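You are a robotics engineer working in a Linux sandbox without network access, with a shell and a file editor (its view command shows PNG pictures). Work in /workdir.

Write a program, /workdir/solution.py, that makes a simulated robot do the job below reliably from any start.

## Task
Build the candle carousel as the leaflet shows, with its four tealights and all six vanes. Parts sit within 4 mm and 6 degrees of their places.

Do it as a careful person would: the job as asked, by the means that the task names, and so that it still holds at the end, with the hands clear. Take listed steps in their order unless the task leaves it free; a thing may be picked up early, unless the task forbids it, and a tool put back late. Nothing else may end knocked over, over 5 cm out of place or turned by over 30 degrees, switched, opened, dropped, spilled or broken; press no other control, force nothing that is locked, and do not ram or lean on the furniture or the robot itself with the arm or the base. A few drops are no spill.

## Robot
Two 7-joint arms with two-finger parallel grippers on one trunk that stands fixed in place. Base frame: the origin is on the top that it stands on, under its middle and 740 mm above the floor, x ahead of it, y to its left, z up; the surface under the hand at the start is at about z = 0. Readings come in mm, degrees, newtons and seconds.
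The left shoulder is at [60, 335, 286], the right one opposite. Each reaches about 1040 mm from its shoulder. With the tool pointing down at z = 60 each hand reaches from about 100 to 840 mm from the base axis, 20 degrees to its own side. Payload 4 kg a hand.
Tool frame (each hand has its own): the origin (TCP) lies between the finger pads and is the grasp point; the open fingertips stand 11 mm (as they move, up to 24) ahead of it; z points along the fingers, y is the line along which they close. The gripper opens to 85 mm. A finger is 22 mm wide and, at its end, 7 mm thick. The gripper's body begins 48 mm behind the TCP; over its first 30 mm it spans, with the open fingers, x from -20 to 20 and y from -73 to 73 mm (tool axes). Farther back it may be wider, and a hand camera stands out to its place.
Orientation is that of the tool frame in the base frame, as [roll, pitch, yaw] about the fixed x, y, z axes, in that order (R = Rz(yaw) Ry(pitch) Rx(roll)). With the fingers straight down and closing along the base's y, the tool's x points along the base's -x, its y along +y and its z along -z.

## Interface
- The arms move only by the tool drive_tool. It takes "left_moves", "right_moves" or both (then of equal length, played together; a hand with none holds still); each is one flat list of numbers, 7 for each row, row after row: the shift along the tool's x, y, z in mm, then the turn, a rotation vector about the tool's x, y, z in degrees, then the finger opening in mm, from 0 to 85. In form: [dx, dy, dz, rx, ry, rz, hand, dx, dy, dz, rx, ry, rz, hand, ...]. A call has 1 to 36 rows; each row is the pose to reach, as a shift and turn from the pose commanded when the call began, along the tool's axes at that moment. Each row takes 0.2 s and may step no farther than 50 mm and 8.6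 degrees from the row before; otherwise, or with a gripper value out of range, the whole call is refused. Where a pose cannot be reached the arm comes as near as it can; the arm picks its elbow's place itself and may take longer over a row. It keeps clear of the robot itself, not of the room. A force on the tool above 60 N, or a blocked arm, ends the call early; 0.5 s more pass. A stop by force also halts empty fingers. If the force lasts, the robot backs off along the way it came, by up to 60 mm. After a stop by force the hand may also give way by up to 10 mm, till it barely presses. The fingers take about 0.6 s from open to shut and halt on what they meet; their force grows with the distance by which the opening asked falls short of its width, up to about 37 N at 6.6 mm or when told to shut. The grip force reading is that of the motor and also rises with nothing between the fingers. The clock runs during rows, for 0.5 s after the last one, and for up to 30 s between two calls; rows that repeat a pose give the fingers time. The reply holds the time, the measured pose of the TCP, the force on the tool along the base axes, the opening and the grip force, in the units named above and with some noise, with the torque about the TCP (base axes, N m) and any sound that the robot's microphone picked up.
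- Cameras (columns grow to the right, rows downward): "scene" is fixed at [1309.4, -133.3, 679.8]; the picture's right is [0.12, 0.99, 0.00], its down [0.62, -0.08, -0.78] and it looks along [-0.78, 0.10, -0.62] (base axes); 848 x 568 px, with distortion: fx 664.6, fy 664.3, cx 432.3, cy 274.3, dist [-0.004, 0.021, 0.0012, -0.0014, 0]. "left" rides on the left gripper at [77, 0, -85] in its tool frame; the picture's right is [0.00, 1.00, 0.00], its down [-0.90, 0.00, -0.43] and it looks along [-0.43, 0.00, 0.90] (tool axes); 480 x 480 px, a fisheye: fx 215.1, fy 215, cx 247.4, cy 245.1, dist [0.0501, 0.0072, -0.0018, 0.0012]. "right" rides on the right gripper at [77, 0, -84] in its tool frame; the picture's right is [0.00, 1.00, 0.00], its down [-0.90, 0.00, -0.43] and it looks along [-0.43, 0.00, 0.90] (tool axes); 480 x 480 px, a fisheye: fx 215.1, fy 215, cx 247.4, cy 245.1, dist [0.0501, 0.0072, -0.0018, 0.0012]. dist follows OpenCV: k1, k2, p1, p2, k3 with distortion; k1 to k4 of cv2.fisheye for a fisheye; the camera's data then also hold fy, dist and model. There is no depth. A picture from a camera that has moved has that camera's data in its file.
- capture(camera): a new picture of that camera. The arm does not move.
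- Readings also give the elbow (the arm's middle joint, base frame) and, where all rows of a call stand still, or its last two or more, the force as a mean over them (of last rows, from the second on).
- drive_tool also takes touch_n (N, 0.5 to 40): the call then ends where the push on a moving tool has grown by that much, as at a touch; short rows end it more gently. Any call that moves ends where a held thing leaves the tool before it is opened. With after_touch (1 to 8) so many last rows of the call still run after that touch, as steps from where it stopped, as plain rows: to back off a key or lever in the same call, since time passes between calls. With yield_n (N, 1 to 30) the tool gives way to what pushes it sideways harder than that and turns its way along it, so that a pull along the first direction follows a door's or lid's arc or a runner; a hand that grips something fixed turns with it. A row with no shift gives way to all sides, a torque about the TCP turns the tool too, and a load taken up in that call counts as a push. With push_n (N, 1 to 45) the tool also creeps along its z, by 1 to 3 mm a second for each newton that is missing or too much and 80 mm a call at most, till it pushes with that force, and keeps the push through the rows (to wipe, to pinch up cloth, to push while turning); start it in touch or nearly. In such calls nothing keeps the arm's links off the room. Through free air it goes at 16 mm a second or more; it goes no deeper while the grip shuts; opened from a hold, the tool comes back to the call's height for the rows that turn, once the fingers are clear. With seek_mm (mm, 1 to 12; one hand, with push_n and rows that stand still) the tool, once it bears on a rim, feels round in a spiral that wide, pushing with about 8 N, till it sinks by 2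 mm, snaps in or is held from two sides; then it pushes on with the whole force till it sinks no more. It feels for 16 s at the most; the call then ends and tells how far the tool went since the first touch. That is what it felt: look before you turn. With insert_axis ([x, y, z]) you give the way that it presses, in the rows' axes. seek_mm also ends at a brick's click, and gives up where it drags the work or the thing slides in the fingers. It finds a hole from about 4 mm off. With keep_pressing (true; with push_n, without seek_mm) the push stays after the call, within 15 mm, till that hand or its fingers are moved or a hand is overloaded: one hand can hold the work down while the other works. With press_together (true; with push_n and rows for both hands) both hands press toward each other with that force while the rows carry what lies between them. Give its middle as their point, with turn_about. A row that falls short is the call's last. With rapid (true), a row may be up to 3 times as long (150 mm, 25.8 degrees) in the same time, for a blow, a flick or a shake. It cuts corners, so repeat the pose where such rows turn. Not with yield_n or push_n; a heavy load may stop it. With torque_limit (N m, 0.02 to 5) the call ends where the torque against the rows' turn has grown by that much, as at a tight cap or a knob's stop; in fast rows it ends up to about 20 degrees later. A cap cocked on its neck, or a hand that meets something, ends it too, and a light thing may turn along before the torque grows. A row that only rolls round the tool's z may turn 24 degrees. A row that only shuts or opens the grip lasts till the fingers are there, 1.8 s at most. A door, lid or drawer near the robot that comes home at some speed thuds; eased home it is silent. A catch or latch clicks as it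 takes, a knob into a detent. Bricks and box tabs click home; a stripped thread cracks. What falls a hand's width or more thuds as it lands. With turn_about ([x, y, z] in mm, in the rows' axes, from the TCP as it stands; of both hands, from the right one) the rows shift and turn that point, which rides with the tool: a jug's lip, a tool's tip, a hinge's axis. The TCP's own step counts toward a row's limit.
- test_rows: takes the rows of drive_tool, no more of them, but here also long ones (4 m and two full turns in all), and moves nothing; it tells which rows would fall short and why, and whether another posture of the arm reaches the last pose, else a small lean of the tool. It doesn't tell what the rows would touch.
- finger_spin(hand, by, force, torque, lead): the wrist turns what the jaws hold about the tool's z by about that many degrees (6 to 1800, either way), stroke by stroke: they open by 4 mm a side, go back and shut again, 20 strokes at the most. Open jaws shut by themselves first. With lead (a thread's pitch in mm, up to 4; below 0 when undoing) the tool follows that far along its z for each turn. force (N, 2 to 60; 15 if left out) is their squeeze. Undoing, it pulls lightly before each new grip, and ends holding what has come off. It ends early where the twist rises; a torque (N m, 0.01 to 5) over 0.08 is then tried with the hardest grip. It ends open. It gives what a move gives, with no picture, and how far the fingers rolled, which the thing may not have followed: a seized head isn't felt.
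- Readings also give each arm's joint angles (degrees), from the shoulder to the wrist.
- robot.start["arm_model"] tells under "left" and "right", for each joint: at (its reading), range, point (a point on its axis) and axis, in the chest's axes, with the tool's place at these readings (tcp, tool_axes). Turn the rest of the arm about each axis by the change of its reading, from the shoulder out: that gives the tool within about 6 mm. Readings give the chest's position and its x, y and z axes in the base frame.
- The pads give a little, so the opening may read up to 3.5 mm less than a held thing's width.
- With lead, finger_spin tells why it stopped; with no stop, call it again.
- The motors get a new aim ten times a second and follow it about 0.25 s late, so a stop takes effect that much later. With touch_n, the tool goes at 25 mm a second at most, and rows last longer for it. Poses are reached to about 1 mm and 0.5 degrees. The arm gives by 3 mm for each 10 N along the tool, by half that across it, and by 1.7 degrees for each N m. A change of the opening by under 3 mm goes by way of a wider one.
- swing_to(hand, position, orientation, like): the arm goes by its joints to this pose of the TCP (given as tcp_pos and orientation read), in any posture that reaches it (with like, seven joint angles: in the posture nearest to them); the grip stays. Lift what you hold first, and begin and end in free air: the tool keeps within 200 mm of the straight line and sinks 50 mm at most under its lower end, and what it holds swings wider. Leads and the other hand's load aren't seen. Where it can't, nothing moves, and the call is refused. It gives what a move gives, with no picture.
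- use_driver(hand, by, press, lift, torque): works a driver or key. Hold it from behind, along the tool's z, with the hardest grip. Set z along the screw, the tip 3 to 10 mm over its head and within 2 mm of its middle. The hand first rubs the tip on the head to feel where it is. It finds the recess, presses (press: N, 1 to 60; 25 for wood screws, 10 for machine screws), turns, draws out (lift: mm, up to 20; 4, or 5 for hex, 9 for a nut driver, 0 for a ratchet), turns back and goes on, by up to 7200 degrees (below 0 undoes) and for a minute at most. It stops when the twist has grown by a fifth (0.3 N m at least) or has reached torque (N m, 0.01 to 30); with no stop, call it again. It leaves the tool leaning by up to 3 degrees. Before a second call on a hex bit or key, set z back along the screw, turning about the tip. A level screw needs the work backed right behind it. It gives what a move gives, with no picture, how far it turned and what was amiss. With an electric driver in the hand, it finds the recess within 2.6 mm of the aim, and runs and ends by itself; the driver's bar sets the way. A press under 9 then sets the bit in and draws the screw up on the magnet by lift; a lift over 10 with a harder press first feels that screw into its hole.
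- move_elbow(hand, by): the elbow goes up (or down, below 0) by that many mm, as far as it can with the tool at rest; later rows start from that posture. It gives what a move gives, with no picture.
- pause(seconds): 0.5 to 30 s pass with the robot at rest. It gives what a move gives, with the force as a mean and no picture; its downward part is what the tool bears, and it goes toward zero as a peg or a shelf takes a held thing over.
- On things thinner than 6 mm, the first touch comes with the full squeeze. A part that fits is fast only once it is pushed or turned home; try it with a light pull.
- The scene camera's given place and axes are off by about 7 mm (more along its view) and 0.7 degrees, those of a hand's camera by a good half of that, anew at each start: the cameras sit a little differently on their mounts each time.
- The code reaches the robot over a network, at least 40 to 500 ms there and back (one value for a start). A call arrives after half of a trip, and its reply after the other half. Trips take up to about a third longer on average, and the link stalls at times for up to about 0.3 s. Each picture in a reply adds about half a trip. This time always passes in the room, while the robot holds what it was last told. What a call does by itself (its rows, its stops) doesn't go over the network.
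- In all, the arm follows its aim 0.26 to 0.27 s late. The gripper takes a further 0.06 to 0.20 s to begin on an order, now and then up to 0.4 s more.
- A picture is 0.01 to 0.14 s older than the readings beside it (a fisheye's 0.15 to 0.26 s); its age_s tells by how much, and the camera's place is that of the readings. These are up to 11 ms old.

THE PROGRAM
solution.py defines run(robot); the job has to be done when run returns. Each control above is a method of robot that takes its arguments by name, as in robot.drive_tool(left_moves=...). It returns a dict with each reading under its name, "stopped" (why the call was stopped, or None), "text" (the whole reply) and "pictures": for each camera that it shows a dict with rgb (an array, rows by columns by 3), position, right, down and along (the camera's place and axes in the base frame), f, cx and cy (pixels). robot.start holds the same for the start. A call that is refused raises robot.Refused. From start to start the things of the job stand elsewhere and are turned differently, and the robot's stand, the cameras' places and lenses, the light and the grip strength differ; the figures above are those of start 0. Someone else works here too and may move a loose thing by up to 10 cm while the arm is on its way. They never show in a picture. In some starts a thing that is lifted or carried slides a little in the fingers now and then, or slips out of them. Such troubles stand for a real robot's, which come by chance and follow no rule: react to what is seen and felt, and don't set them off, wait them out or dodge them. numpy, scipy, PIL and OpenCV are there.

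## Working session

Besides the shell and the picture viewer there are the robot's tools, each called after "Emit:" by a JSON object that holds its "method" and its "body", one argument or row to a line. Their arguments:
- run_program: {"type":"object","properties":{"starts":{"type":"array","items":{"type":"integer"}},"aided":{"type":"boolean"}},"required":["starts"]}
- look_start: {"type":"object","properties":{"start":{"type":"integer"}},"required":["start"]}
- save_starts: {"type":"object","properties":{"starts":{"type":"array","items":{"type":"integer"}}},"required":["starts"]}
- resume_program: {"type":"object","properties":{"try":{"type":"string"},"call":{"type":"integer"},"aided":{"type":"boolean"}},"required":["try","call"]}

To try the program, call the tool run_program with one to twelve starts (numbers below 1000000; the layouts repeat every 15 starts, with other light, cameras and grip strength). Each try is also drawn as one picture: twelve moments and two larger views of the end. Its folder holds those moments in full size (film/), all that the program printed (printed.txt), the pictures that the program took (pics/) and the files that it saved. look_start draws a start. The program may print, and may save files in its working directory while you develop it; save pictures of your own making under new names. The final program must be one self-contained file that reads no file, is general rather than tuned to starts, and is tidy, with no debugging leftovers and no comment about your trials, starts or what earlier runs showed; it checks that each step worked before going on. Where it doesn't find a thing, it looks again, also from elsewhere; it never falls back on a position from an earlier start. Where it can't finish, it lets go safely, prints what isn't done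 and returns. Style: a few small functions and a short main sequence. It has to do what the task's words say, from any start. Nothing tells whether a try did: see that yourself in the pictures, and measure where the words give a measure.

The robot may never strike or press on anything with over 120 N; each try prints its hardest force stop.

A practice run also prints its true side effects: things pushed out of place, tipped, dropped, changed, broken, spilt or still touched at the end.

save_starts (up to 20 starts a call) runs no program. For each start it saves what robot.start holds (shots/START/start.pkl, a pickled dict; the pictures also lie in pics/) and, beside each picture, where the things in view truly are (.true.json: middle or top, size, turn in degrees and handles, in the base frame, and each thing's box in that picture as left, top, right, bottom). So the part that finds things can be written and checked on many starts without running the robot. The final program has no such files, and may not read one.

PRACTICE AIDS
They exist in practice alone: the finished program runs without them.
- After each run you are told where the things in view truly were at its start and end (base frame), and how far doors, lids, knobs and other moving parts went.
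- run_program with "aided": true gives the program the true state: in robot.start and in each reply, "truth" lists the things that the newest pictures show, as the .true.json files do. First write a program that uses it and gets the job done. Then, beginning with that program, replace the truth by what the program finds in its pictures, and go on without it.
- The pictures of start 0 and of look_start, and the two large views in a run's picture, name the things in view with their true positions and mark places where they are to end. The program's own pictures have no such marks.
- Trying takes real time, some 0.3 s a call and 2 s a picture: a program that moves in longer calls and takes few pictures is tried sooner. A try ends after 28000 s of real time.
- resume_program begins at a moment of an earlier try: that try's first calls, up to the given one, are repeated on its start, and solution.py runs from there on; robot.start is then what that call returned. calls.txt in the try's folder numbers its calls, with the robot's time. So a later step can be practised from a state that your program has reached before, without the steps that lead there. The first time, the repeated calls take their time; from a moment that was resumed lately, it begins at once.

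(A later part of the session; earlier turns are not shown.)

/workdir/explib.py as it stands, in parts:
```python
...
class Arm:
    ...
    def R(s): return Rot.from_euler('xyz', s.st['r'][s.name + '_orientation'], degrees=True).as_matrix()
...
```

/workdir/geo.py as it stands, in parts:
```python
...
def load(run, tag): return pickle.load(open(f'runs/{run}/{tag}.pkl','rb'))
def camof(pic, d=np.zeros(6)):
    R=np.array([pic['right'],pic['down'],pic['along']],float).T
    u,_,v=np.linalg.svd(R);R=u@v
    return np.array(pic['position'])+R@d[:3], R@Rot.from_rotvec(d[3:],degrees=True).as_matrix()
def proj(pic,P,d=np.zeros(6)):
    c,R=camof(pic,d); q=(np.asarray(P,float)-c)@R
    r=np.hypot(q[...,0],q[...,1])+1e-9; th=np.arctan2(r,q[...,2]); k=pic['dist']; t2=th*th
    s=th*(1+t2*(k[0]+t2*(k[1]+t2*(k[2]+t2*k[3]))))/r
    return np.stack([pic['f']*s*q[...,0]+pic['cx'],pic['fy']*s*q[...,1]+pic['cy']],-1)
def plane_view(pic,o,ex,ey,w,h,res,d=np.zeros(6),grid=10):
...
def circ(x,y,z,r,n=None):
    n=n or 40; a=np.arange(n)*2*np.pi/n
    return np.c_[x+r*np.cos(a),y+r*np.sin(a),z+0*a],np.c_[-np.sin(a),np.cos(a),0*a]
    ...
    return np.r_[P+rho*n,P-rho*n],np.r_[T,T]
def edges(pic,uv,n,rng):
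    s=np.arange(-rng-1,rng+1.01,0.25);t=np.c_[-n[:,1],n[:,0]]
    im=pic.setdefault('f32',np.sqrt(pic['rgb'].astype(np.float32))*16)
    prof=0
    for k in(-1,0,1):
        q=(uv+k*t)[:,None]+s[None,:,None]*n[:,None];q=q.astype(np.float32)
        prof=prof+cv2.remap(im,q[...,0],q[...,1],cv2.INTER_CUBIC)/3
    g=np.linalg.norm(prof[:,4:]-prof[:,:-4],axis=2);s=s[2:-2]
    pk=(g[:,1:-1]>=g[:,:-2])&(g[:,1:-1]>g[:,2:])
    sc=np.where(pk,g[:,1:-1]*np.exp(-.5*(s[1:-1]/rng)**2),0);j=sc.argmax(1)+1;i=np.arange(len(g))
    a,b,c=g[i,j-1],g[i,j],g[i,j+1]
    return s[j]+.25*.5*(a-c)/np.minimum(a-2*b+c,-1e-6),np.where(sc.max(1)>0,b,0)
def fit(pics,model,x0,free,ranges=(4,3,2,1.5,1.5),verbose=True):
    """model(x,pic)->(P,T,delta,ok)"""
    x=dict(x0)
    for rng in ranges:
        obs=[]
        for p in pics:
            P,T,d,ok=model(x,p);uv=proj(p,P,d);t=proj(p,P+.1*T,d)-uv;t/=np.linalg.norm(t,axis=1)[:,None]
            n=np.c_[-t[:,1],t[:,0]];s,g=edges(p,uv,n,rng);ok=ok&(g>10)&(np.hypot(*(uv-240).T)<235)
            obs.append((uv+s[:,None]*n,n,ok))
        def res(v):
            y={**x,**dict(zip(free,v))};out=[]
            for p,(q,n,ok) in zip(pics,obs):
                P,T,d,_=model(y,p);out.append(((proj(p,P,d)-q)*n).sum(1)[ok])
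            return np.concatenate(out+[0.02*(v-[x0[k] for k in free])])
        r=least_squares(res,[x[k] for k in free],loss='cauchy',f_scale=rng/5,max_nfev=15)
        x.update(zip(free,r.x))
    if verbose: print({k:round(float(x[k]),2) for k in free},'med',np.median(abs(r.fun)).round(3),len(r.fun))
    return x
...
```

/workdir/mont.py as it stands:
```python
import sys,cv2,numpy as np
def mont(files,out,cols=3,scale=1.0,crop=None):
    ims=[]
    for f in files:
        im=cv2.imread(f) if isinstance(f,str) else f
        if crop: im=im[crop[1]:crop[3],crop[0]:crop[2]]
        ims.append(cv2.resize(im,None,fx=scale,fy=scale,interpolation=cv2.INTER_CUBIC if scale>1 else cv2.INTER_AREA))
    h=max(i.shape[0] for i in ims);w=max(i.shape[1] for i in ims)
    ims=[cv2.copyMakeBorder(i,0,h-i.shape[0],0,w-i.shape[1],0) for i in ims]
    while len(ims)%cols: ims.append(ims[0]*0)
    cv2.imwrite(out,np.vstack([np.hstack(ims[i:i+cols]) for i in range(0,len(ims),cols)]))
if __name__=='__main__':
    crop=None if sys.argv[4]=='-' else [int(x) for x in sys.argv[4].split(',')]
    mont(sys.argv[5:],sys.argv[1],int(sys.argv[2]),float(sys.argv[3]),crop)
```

View /workdir/v/a.png

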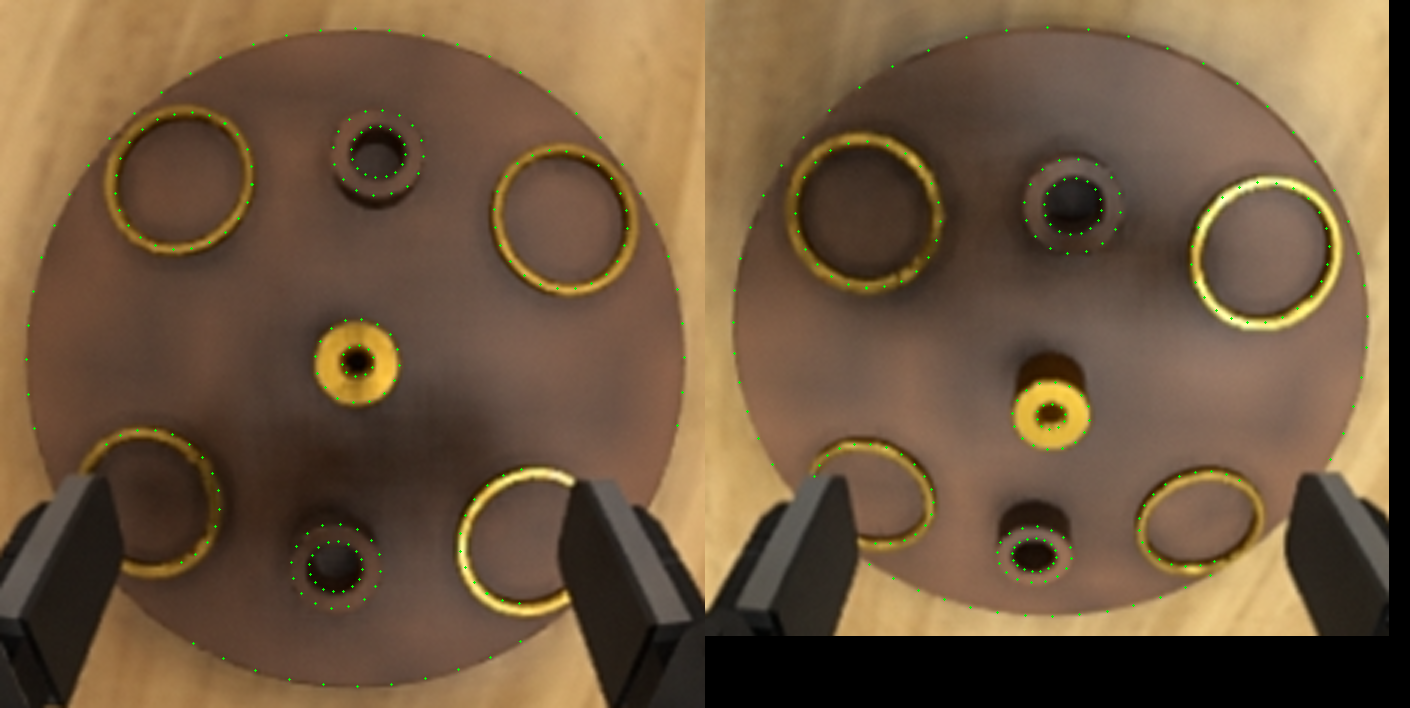

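```bash
cd /workdir; python3 - <<'EOF'
s=open('geo.py').read()
s=s.replace("def edges(pic,uv,n,rng):","def edges(pic,uv,n,rng,pol=None):")
s=s.replace("g=np.linalg.norm(prof[:,4:]-prof[:,:-4],axis=2);s=s[2:-2]","""D=prof[:,4:]-prof[:,:-4];g=np.linalg.norm(D,axis=2);s=s[2:-2]
    if pol is not None: g=np.where(pol[:,None]==0,g,np.maximum(0,pol[:,None]*(D@[.7,.7,0.1])))""")
s=s.replace("P,T,d,ok=model(x,p);","P,T,d,ok,pol=model(x,p);").replace("edges(p,uv,n,rng)","edges(p,uv,n,rng,pol)").replace("P,T,d,_=model(y,p)","P,T,d=model(y,p)[:3]")
s+='''
def cat(L):
    return np.concatenate([a[0][0] for a in L]),np.concatenate([a[0][1] for a in L]),np.concatenate([np.full(len(a[0][0]),a[1]) for a in L])
'''
s=s.replace("np.sqrt(pic['rgb'].astype(np.float32))*16","pic['rgb'].astype(np.float32)")
open('geo.py','w').write(s)
EOF
cat > m_base.py <<'EOF'
from geo import *
from mont import mont
pics=[load('003_start0',f'cal{h}{i}') for h in 'LR' for i in range(7)]
def dl(x,p): h=p['hand'][0]; return np.array([x[h+str(i)] for i in range(6)])
def model(x,p):
    d=dl(x,p);c,_=camof(p,d);R=Rot.from_euler('ZYX',[x['yaw'],x.get('ty',0),x.get('tx',0)],degrees=True).as_matrix();o=np.array([x['x'],x['y'],x['z']]);cl=(c-o)@R
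    L=[(circ(0,0,x['zp'],x['R'],60),1),(circ(0,0,x['zb'],x['rb'],16),-1),(circ(0,0,x['zb'],x['rbi'],10),1)]
    for s in(-1,1):
        L+=[(circ(s*x['sx'],0,x['zs'],x['rs'],16),-1),(circ(s*x['sx'],0,x['zs'],x['rsi'],16),1)]
        for t in(-1,1): L+=[(circ(s*x['ax'],t*x['ay'],x['zr'],x['ri'],24),1),(circ(s*x['ax'],t*x['ay'],x['zr'],x['ro'],24),-1)]
    P,T,pol=cat(L);ok=np.ones(len(P),bool);ok[:60]=((P[:60,:2]*(cl[:2]-P[:60,:2])).sum(1)<0)
    P=P@R.T+o;T=T@R.T
    uv=proj(p,P,d);ok&=~((uv[:,1]>275)&(abs(uv[:,0]-247)>60))&(uv[:,1]<390)
    return P,T,d,ok,pol
if __name__=='__main__':
    cam=[h+str(i) for h in'lr' for i in range(6)]
    x=pickle.load(open('xb.pkl','rb'));x.update(ri=21,ro=24,zb=42);x.pop('rho',0);x.pop('rr',0)
    x=fit(pics,model,x,[k for k in x if k!='zb'],(3,2,2,1.5,1.5))
    pickle.dump(x,open('xb.pkl','wb'))
    for p in pics: fit([p],model,x,['x','y','z','yaw'],(2,1.5,1.5))
EOF
python3 m_base.py
```

```text
{'x': 489.41, 'y': 18.93, 'z': -0.69, 'yaw': 144.42, 'zp': 18.74, 'R': 105.51, 'rb': 10.85, 'rbi': 4.37, 'sx': 58.4, 'zs': 35.52, 'rs': 12.59, 'rsi': 7.82, 'ax': 49.23, 'ay': 58.7, 'zr': 24.87, 'l0': 2.02, 'l1': -3.21, 'l2': 0.97, 'l3': 0.16, 'l4': 0.1, 'l5': -0.35, 'r0': -5.11, 'r1': 2.35, 'r2': -1.87, 'r3': 0.15, 'r4': 0.02, 'r5': 0.11, 'ri': 20.49, 'ro': 23.14} med 0.246 4271
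{'x': 489.41, 'y': 18.67, 'z': -0.44, 'yaw': 144.32} med 0.206 296
{'x': 489.71, 'y': 18.66, 'z': -0.67, 'yaw': 144.36} med 0.229 272
{'x': 489.64, 'y': 18.41, 'z': -0.21, 'yaw': 144.43} med 0.127 317
{'x': 489.38, 'y': 18.82, 'z': -0.73, 'yaw': 144.45} med 0.178 319
{'x': 489.75, 'y': 17.99, 'z': -0.38, 'yaw': 144.41} med 0.17 285
{'x': 489.59, 'y': 18.6, 'z': -0.83, 'yaw': 144.36} med 0.165 313
{'x': 489.47, 'y': 18.92, 'z': -0.62, 'yaw': 144.46} med 0.145 333
{'x': 489.29, 'y': 19.21, 'z': -0.43, 'yaw': 144.34} med 0.209 299
{'x': 489.4, 'y': 19.34, 'z': -0.54, 'yaw': 144.4} med 0.181 286
{'x': 489.21, 'y': 19.03, 'z': -1.0, 'yaw': 144.4} med 0.153 325
{'x': 489.21, 'y': 19.07, 'z': -0.91, 'yaw': 144.44} med 0.196 304
{'x': 489.33, 'y': 19.17, 'z': -0.33, 'yaw': 144.44} med 0.158 289
{'x': 489.26, 'y': 19.28, 'z': -0.72, 'yaw': 144.41} med 0.134 321
{'x': 489.36, 'y': 18.93, 'z': -0.46, 'yaw': 144.34} med 0.149 343
```

```bash
cd /workdir; cat > m_side.py <<'EOF'
from geo import *
from mont import mont
x=pickle.load(open('xb.pkl','rb'));D={h:np.array([x[h[0]+str(i)] for i in range(6)]) for h in('left','right')}
def side(run,tag,c,w,h,res):
    p=load(run,tag);cam,_=camof(p,D[p['hand']]);v=np.array(c,float)-cam;v[2]=0;v/=np.linalg.norm(v)
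    print(tag,p['read']['left_tcp_pos'],[(t['centre'],t['foot_top_z']) for t in p['truth'] if tag[:3] in t['name']],cam.round())
    return plane_view(p,c,[v[1],-v[0],0],[0,0,1],w,h,res,D[p['hand']])
if __name__=='__main__':
    p=load('004_start0','spindle_side');t=[t for t in p['truth'] if 'spind' in t['name']][0]
    a=side('004_start0','spindle_side',[*t['centre'][:2],t['foot_top_z'][0]+60],90,150,.2)
    p=load('003_start0','hub_side');t=[t for t in p['truth'] if 'hub' in t['name']][0]
    b=side('003_start0','hub_side',[*t['centre'][:2],t['foot_top_z'][0]+30],90,100,.2)
    c=side('003_start0','base_side',[147,174,110],90,150,.2) if 0 else side('002_start0','hub_b',[185,239,40],60,80,.15)
    mont([a,b,c],'v/a.png',3)
EOF
python3 m_side.py;  d=runs/004_start0; python3 mont.py v/b.png 2 1.6 - $d/my_{vane_side,vane_end}.png
```

```text
spindle_side [485.0, 17.4, 239.4] [([487.0, 20.0, 201.0], [115.0, 286.0])] [637. -99. 189.]
hub_side [490.2, 19.6, 169.5] [([490.0, 20.0, 148.0], [124.0, 171.0])] [624. -87. 166.]Traceback (most recent call last):
  File "/workdir/m_side.py", line 13, in <module>
    c=side('003_start0','base_side',[147,174,110],90,150,.2) if 0 else side('002_start0','hub_b',[185,239,40],60,80,.15)
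                                                                       ~~~~^^^^^^^^^^^^^^^^^^^^^^^^^^^^^^^^^^^^^^^^^^^^^
  File "/workdir/m_side.py", line 5, in side
    p=load(run,tag);cam,_=camof(p,D[p['hand']]);v=np.array(c,float)-cam;v[2]=0;v/=np.linalg.norm(v)
                                    ~^^^^^^^^
KeyError: 'hand'
```

View /workdir/v/a.png

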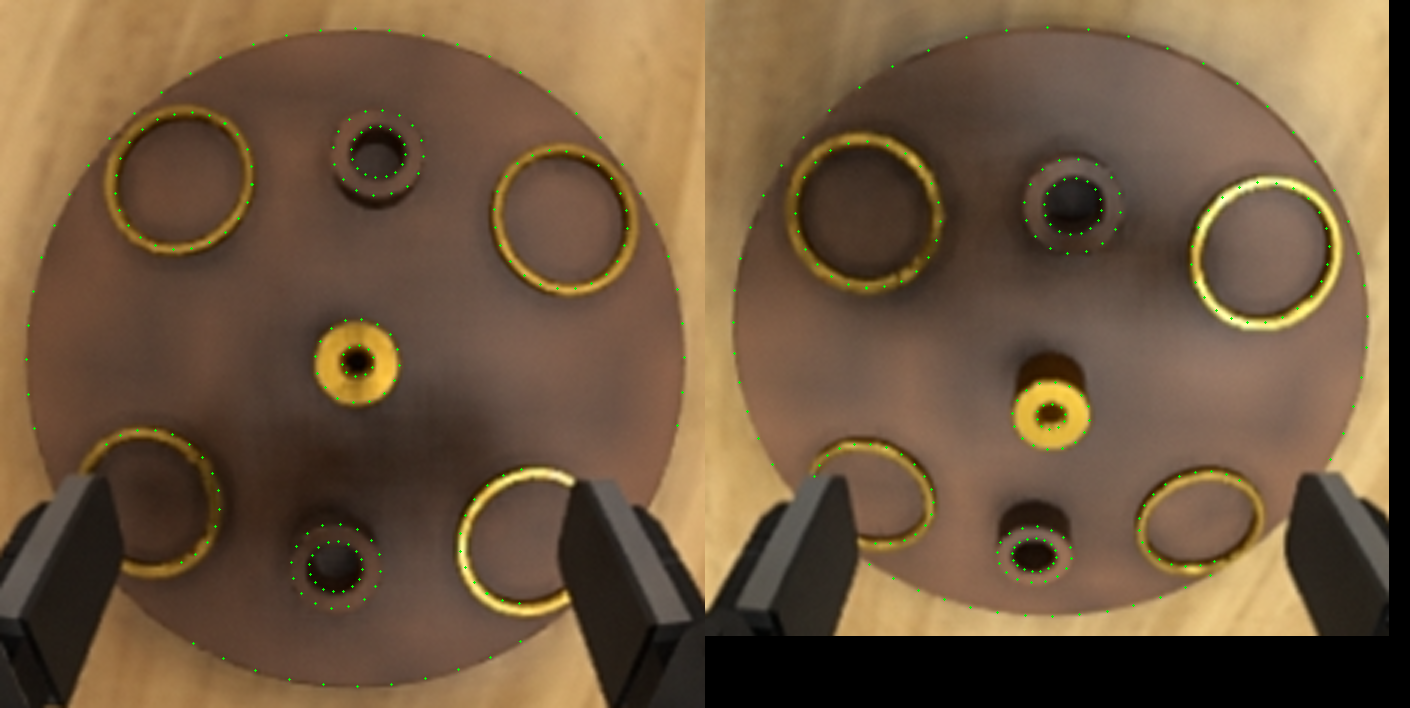

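View /workdir/v/b.png

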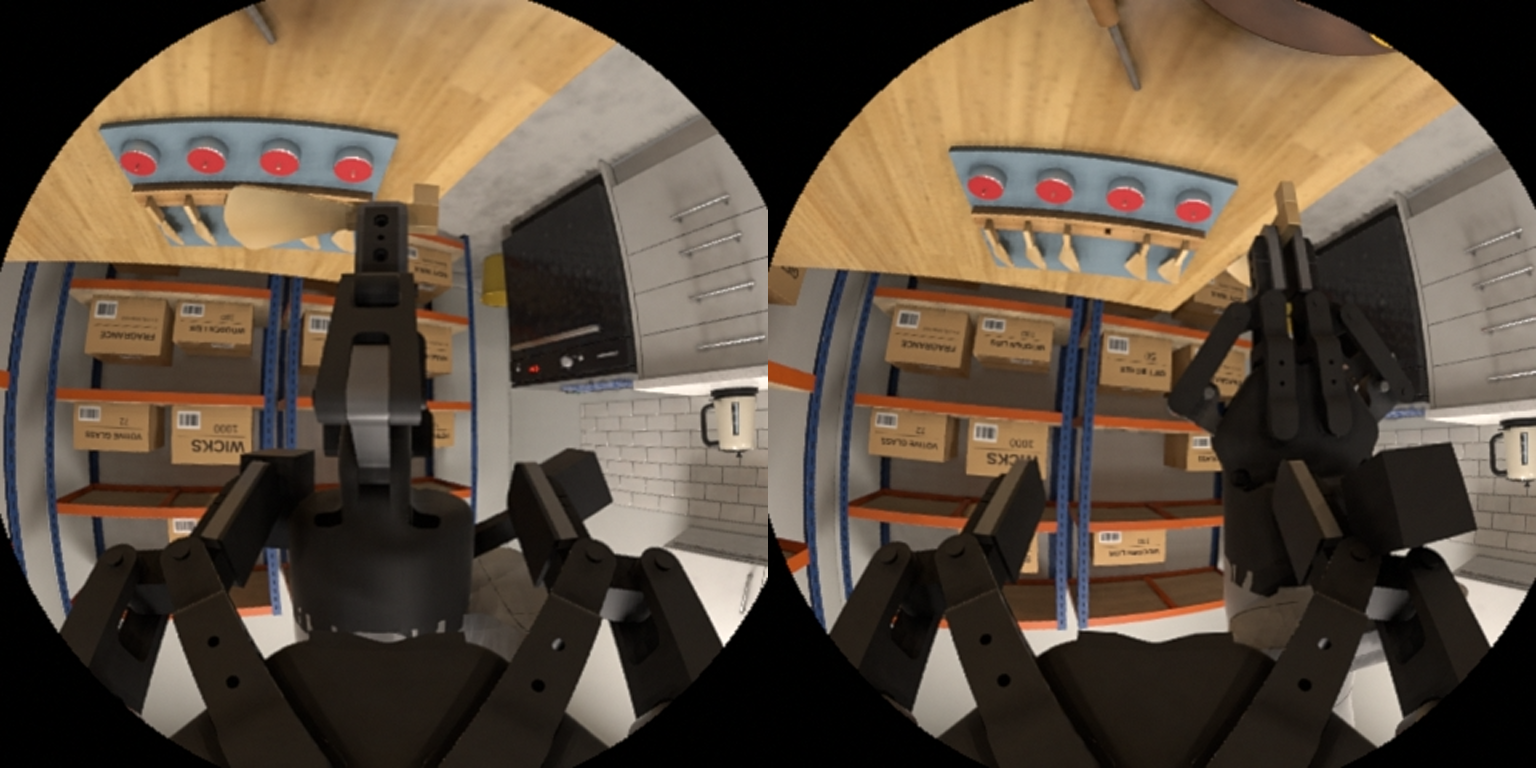

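```bash
cd /workdir; cat > m_side.py <<'EOF'
from geo import *
from mont import mont
x=pickle.load(open('xb.pkl','rb'));D={h:np.array([x[h[0]+str(i)] for i in range(6)]) for h in('left','right')}
def side(run,tag,c,w,h,res):
    p=load(run,tag);d=D[p.get('hand','left')];cam,_=camof(p,d);v=np.array(c,float)-cam;v[2]=0;v/=np.linalg.norm(v)
    return plane_view(p,c,[v[1],-v[0],0],[0,0,1],w,h,res,d)
if __name__=='__main__':
    a=side('004_start0','spindle_side',[487,20,115+40],90,110,.2)
    b=side('003_start0','hub_side',[490,20,124+20],90,110,.2)
    p=load('004_start0','vane_side');r=p['read'];R=Rot.from_euler('xyz',r['right_orientation'],degrees=True).as_matrix()
    c=plane_view(p,r['right_tcp_pos'],R[:,0],-R[:,2],180,110,.2,D['left'])[:,150:600]
    c2=plane_view(p,r['right_tcp_pos'],R[:,0],-R[:,2],180,110,.2,D['left'])[:,:450]
    mont([a,b,c],'v/a.png',3)
EOF
python3 m_side.py
```

```text
(no output)
```

View /workdir/v/a.png

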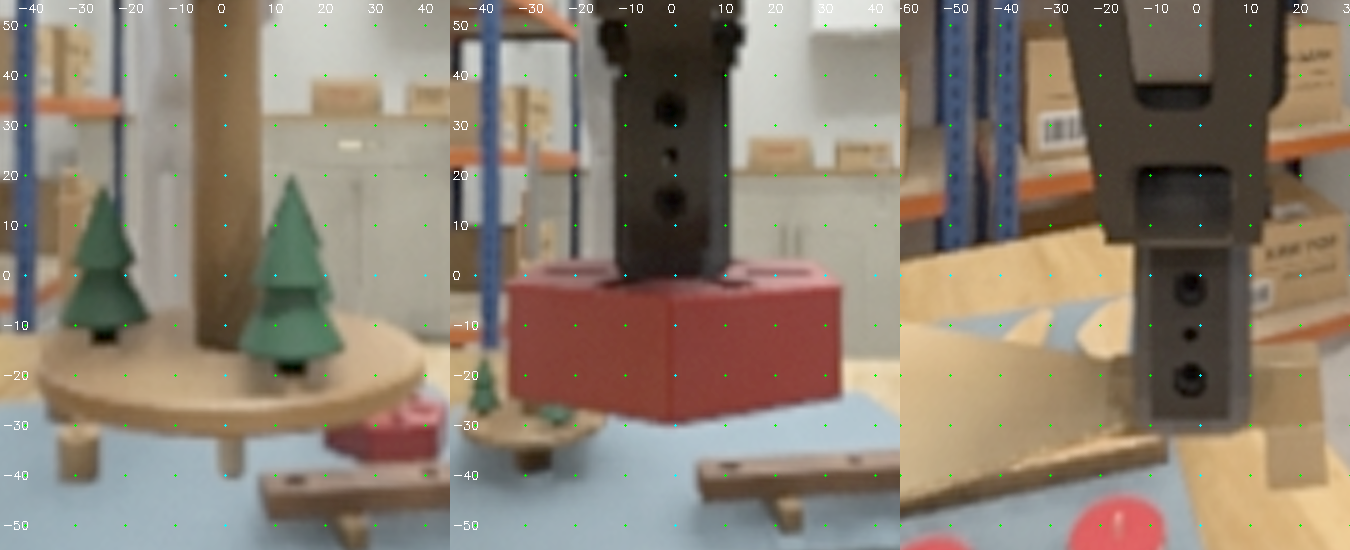

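```bash
cd /workdir; cat > m_col.py <<'EOF'
from geo import *
import json
for i in range(15):
    s=pickle.load(open(f'shots/{i}/start.pkl','rb'));T=json.load(open(f'shots/{i}/pics/000_scene.true.json'))['things']
    out=[]
    for h in('left','right'):
        p=s['pictures'][h];hsv=cv2.cvtColor(cv2.blur(p['rgb'],(3,3)).astype(np.float32)/255,cv2.COLOR_RGB2HSV)
        def at(n,off):
            t=[t for t in T if n in t['name']][0];R=Rot.from_euler('z',t['yaw'],degrees=True).as_matrix()
            u,v=proj(p,np.array(t['centre'])+R@off).round().astype(int)
            if not(0<=u<480 and 0<=v<480):return '-'
            a=hsv[v,u];return '%d/%d/%d'%(a[0],a[1]*100,a[2]*100)
        if h=='left': out+=['L tab',at('base',[0,135,-21]),'base',at('base',[0,50,-3]),'hub',at('hub',[0,27,0]),'mat',at('hub',[0,65,-23]),'disc',at('spindle',[0,22,-59])]
        else: out+=['| R tab',at('base',[0,135,-21]),'base',at('base',[0,50,-3]),'tea',at('tealight',[0,8,6]),'mat',at('tealight',[0,35,-8])]
    print(i,*out, s['pictures']['left']['f'])
EOF
python3 m_col.py
python3 - <<'EOF'
import pickle,numpy as np
# leaflet corners from scene picture pixels (foot corners on z=0; top corner from the plane through them)
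def ray(p,u,v): return np.array(p['along'])+(u-p['cx'])/p['f']*np.array(p['right'])+(v-p['cy'])/p['f']*np.array(p['down'])
for i,a,b,t in[(0,(297,277),(422,161),(187,105)),(4,(240,283),(387,140),(113,124)),(8,(213,300),(393,174),(99,127)),(14,(336,276),(471,194),(264,124)),(6,(243,365),(350,235),(110,204))]:
    p=pickle.load(open(f'/workdir/shots/{i}/start.pkl','rb'))['pictures']['scene'];c=np.array(p['position'])
    A,B=[c-ray(p,*q)*c[2]/ray(p,*q)[2] for q in(a,b)];e=(B-A)/np.linalg.norm(B-A);r=ray(p,*t);T=c+r*((A-c)@e)/(r@e)
    print(i,A.round(),B.round(),T.round())
EOF
```

```text
0 L tab 34/50/76 base 21/43/51 hub 2/62/65 mat 195/13/55 disc 101/39/16 | R tab 38/40/89 base 23/37/53 tea 358/56/83 mat 210/12/63 215.1
1 L tab 33/54/70 base 23/48/50 hub 4/66/64 mat 172/6/51 disc 66/47/14 | R tab 30/39/90 base 21/43/60 tea 0/66/87 mat 190/8/58 215.1
2 L tab 35/49/76 base 21/43/52 hub 2/61/61 mat 201/15/55 disc 63/34/20 | R tab 33/37/94 base 22/44/60 tea 2/68/82 mat 143/3/57 215.1
3 L tab 34/54/70 base 22/47/46 hub 3/67/56 mat 162/5/47 disc 31/55/31 | R tab 33/48/90 base 22/45/56 tea 0/61/86 mat 0/6/64 215.1
4 L tab 35/51/66 base 23/46/41 hub 3/63/52 mat 190/10/45 disc 46/47/25 | R tab 63/7/90 base 23/32/52 tea 358/65/70 mat 196/21/53 215.1
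5 L tab 35/49/67 base 22/43/41 hub 3/59/57 mat 196/12/47 disc 47/49/15 | R tab 36/44/76 base 21/42/48 tea 0/64/72 mat 195/14/52 215.1
6 L tab 32/54/77 base 21/43/54 hub 2/61/55 mat 179/6/57 disc 29/54/41 | R tab 34/51/69 base 22/46/45 tea 359/54/76 mat 354/14/58 215.1
7 L tab 36/49/64 base 22/43/38 hub 2/63/50 mat 201/15/42 disc 43/43/23 | R tab 36/44/72 base 22/41/48 tea 359/64/72 mat 200/13/51 215.1
8 L tab 33/50/73 base 20/41/55 hub 1/62/63 mat 204/12/53 disc 33/50/31 | R tab 34/42/84 base 22/42/56 tea 0/66/83 mat 216/3/54 215.1
9 L tab 33/54/67 base 20/41/49 hub 2/65/58 mat 204/12/47 disc 81/37/17 | R tab 33/50/65 base 21/44/42 tea 33/43/14 mat 356/30/58 215.1
10 L tab 35/48/89 base 21/45/57 hub 3/62/74 mat 196/10/65 disc 28/52/42 | R tab 35/48/75 base 23/48/46 tea 2/64/51 mat 201/10/50 215.1
11 L tab 36/49/73 base 23/45/48 hub 3/66/60 mat 193/15/57 disc 32/53/42 | R tab 36/44/99 base 23/44/69 tea 1/66/95 mat 179/7/66 215.1
12 L tab 34/50/70 base 21/44/45 hub 3/60/54 mat 190/9/48 disc 106/37/18 | R tab 56/7/100 base 23/39/65 tea 1/66/90 mat 187/10/61 215.1
13 L tab 36/55/66 base 23/45/46 hub 3/65/54 mat 184/10/46 disc 81/42/15 | R tab 33/44/72 base 23/45/47 tea 1/65/70 mat 171/5/49 215.1
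14 L tab 34/55/65 base 23/42/50 hub 2/62/59 mat 198/16/54 disc - | R tab - base - tea 202/3/79 mat 1/34/93 215.1
0 [ 438. -247.    0.] [77.  0.  0.] [ 350. -376.  267.]
4 [ 490. -297.    0.] [167. -25.   0.] [ 390. -416.  260.]
8 [ 515. -349.    0.] [267. -20.   0.] [ 398. -438.  261.]
14 [ 482. -239.    0.] [144.  -2.   0.] [ 395. -362.  263.]
6 [ 456. -355.    0.] [210.  -3.   0.] [ 332. -441.  271.]
```

```bash
mkdir -p /workdir/src; cd /workdir; cat > src/a_geom.py <<'EOF'
"""Builds the candle carousel: posts and tealights, spindle, bridge, hub, vanes.

Every part has a small solid model. Its edges are fitted to the pictures of the hand
cameras, both where it lies and while it is held, so that each grasp and each insertion
is aimed by what is seen just before. Units are mm, degrees and newtons.
"""
import itertools

import cv2
import numpy as np
from scipy.spatial import ConvexHull
from scipy.spatial.transform import Rotation

inv, norm = np.linalg.inv, np.linalg.norm


# ------------------------------------------------------------------ geometry

def pose(x=0, y=0, z=0, yaw=0, pitch=0, roll=0):
    T = np.eye(4)
    T[:3, :3] = Rotation.from_euler("ZYX", [yaw, pitch, roll], degrees=True).as_matrix()
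    T[:3, 3] = x, y, z
    return T


def twist(v):
    """The pose for a shift and a rotation vector."""
    T = np.eye(4)
    T[:3, :3] = Rotation.from_rotvec(v[3:], degrees=True).as_matrix()
    T[:3, 3] = v[:3]
    return T


def untwist(T):
    return np.r_[T[:3, 3], Rotation.from_matrix(T[:3, :3]).as_rotvec(degrees=True)]


def apply(T, points):
    return np.asarray(points, float) @ T[:3, :3].T + T[:3, 3]


def shifted(T, by):
    return pose(*by) @ T


def unit(v):
    return v / (norm(v, axis=-1, keepdims=True) + 1e-12)


def bearing(v):
    return np.degrees(np.arctan2(v[1], v[0]))


def toward(angle):
    return np.array([np.cos(np.radians(angle)), np.sin(np.radians(angle)), 0])


def wrap(angle, period=360):
    return (angle + period / 2) % period - period / 2


def tilt(T):
    return np.degrees(np.arccos(np.clip(T[2, 2], -1, 1)))


def grid(*axes):
    return np.array(list(itertools.product(*axes)), float)


def span(half, step):
    n = int(round(half / step))
    return np.arange(-n, n + 1) * float(step)


EOF
cat > src/b_shapes.py <<'EOF'
# ------------------------------------------------------------------ shapes

RED, BROWN, WOOD, BRASS, GREEN, ANY = 1, 22, 33, 40, 120, np.nan    # hues


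def circle(r, z, x=0, y=0):
    a = np.linspace(0, 2 * np.pi, 24 if r < 12 else 40 if r < 50 else 90, endpoint=False)
    return np.c_[x + r * np.cos(a), y + r * np.sin(a), np.full(len(a), z)]


def rod(r, z0, z1, x=0, y=0):
    return np.r_[circle(r, z0, x, y), circle(r, z1, x, y)]


def box(xs, ys, zs):
    return grid(xs, ys, zs)


class Shape:
    """Convex solids, each with a hue, and level outlines whose left side is the darker."""

    def __init__(self, solids, outlines=()):
        self.planes, self.balls, edges = [], [], []
        for corners, hue in solids:
            hull = ConvexHull(corners)
            faces = hull.equations
            self.planes.append(np.unique(faces.round(4), axis=0))
            middle = corners.mean(0)
            self.balls.append((middle, norm(corners - middle, axis=1).max()))
            for i, k in itertools.product(range(len(faces)), range(3)):
                j = hull.neighbors[i, k]
                if i < j and faces[i, :3] @ faces[j, :3] < 0.9995:
                    a, b = corners[np.delete(hull.simplices[i], k)]
                    n, m = faces[i, :3], faces[j, :3]
                    edges.append((a, b, n, m, n + m, hue, False))
        up = np.array([0, 0, 1.0])
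        for line in outlines:
            for a, b in zip(line, np.roll(line, -1, axis=0)):
                edges.append((a, b, up, up, np.cross(b - a, up), ANY, True))
        samples = []
        for a, b, n, m, out, hue, drawn in edges:
            count = max(1, int(round(norm(b - a) / 3)))
            for t in (np.arange(count) + 0.5) / count:
                samples.append((a + t * (b - a), unit(b - a), n, m, unit(out), hue, drawn))
        (self.points, self.along, self.face_a, self.face_b, self.outward,
         self.hue, self.drawn) = map(np.array, zip(*samples))
        self.sharp = self.drawn | ((self.face_a * self.face_b).sum(1) < 0.7)

    def facing(self, eye):
        """The edge samples that are outlines or creases as seen from the eye."""
        ray = unit(eye - self.points)
        a, b = (ray * self.face_a).sum(1), (ray * self.face_b).sum(1)
        return np.flatnonzero((a * b < 0) | (self.sharp & (np.minimum(a, b) > 0.12)))

    def hides(self, points, eye):
        """Which points lie behind or within the solids as seen from the eye."""
        hidden = np.zeros(len(points), bool)
        rays = unit(points - eye)
        for planes, (middle, radius) in zip(self.planes, self.balls):
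            near = np.flatnonzero(norm(np.cross(rays, middle - eye), axis=1) < radius)
            start = points[near] @ planes[:, :3].T + planes[:, 3] + 0.25
            slope = (eye - points[near]) @ planes[:, :3].T
            t = -start / np.where(abs(slope) < 1e-9, 1e-9, slope)
            enter = np.where(slope <= -1e-9, t, 0).max(1, initial=0)
            leave = np.where(slope > -1e-9, t, 1).min(1, initial=1)
            hidden[near] |= enter < leave
        return hidden

    def distance(self, points):
        """A lower bound of the distance from the solids to the nearest of the points."""
        return min((points @ p[:, :3].T + p[:, 3]).max(1).min() for p in self.planes)


def tree(angle):
    x, y, _ = 26 * toward(angle)
    return [(np.r_[circle(9, 31, x, y), circle(4.5, 42, x, y)], GREEN),
            (np.r_[circle(6.5, 42, x, y), [[x, y, 58]]], GREEN)]


def slot(angle):
    corners = [[SLOT + dx * 6.8, dy * 4.2, 22] for dx, dy in ((-1, -1), (1, -1), (1, 1), (-1, 1))]
    return apply(pose(yaw=angle), corners)


def blade():
    outline = [(34, 6), (88, 19), (97, 8)]
    corners = [(x, s * y, z) for x, y in outline for s in (-1, 1) for z in (-1.2, 1.2)]
    return apply(pose(z=18, roll=35), corners)


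SPAN, SLOT, MAT = 58, 19.5, 9    # socket and slot distances from the axis; the mats' thickness
RINGS = [76 * toward(a)[:2] for a in (50, 130, 230, 310)]
HEXAGON = [34.64 * toward(a)[:2] for a in range(30, 390, 60)]

BASE = Shape([(rod(105, 0, 18), BROWN), (rod(11, 18, 42), BRASS)]
             + [(rod(12.5, 18, 35, x), BROWN) for x in (-SPAN, SPAN)],
             [circle(4.3, 42)] + [circle(7.8, 35, x) for x in (-SPAN, SPAN)]
             + [circle(20.5, 24, *c) for c in RINGS] + [circle(23, 24, *c)[::-1] for c in RINGS])
POST = Shape([(rod(7, 0, 131), WOOD), (rod(4.5, 131, 143), WOOD)])
TEALIGHT = Shape([(rod(19, 0, 15), ANY), (rod(18.2, 15, 16), RED)])
SPINDLE = Shape([(rod(2.5, 0, 22), ANY), (rod(38, 22, 27), WOOD), (rod(7, 27, 113), WOOD),
                 (rod(3, 113, 170), ANY)] + tree(60) + tree(180) + tree(300))
BRIDGE = Shape([(box((-72, 72), (-11, 11), (0, 12)), BROWN)],
               [circle(5.3, 12, -SPAN), circle(4.3, 12), circle(5.3, 12, SPAN)])
HUB = Shape([(np.array([(*c, z) for c in HEXAGON for z in (0, 22)]), RED), (rod(8, 22, 46), RED)],
            [slot(a) for a in range(0, 360, 60)])
VANE = Shape([(box((-6, 6), (-3.4, 3.4), (0, 12)), WOOD),
              (box((-6, 40), (-3.4, 3.4), (12, 24)), WOOD), (blade(), WOOD)])


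EOF
cat > m_dim.py <<'EOF'
from geo import *
from mont import mont
x=pickle.load(open('xb.pkl','rb'));D={h:np.array([x[h[0]+str(i)] for i in range(6)]) for h in('left','right')}
def pv(run,tag,h,c,yaw,w,hh,res,ey=None):
    p=load(run,tag);a=np.radians(yaw)
    return plane_view(p,c,[np.cos(a),np.sin(a),0],ey if ey is not None else [-np.sin(a),np.cos(a),0],w,hh,res,D[h])
a=pv('002_start0','hub_b','left',[290,282,31],-30,80,80,.16)
b=pv('002_start0','bridge_a','left',[369+20,219+34,33],60,80,80,.16)
c=pv('002_start0','posts_a','left',[228,133,11+27],-30,80,80,.16)
r=np.radians(-36);u=np.array([np.cos(r),np.sin(r),0]);v=np.array([-u[1],u[0],0])
d=pv('004_start0','vane_own','right',np.array([773,-275.5,24])-45*u,-36,80,80,.16)
p=load('002_start0','vane_b');t=np.radians(-35)
e=plane_view(p,np.array([773,-275.5,27])+15*u,u,v*np.cos(t)+np.array([0,0,np.sin(t)]),80,80,.16,D['right'])
f=pv('002_start0','vane_b','right',np.array([773,-275.5,38])-25*u,-36,80,80,.16)
mont([a,b,c,d,e,f],'v/a.png',3)
EOF
python3 m_dim.py
```

```text
(no output)
```

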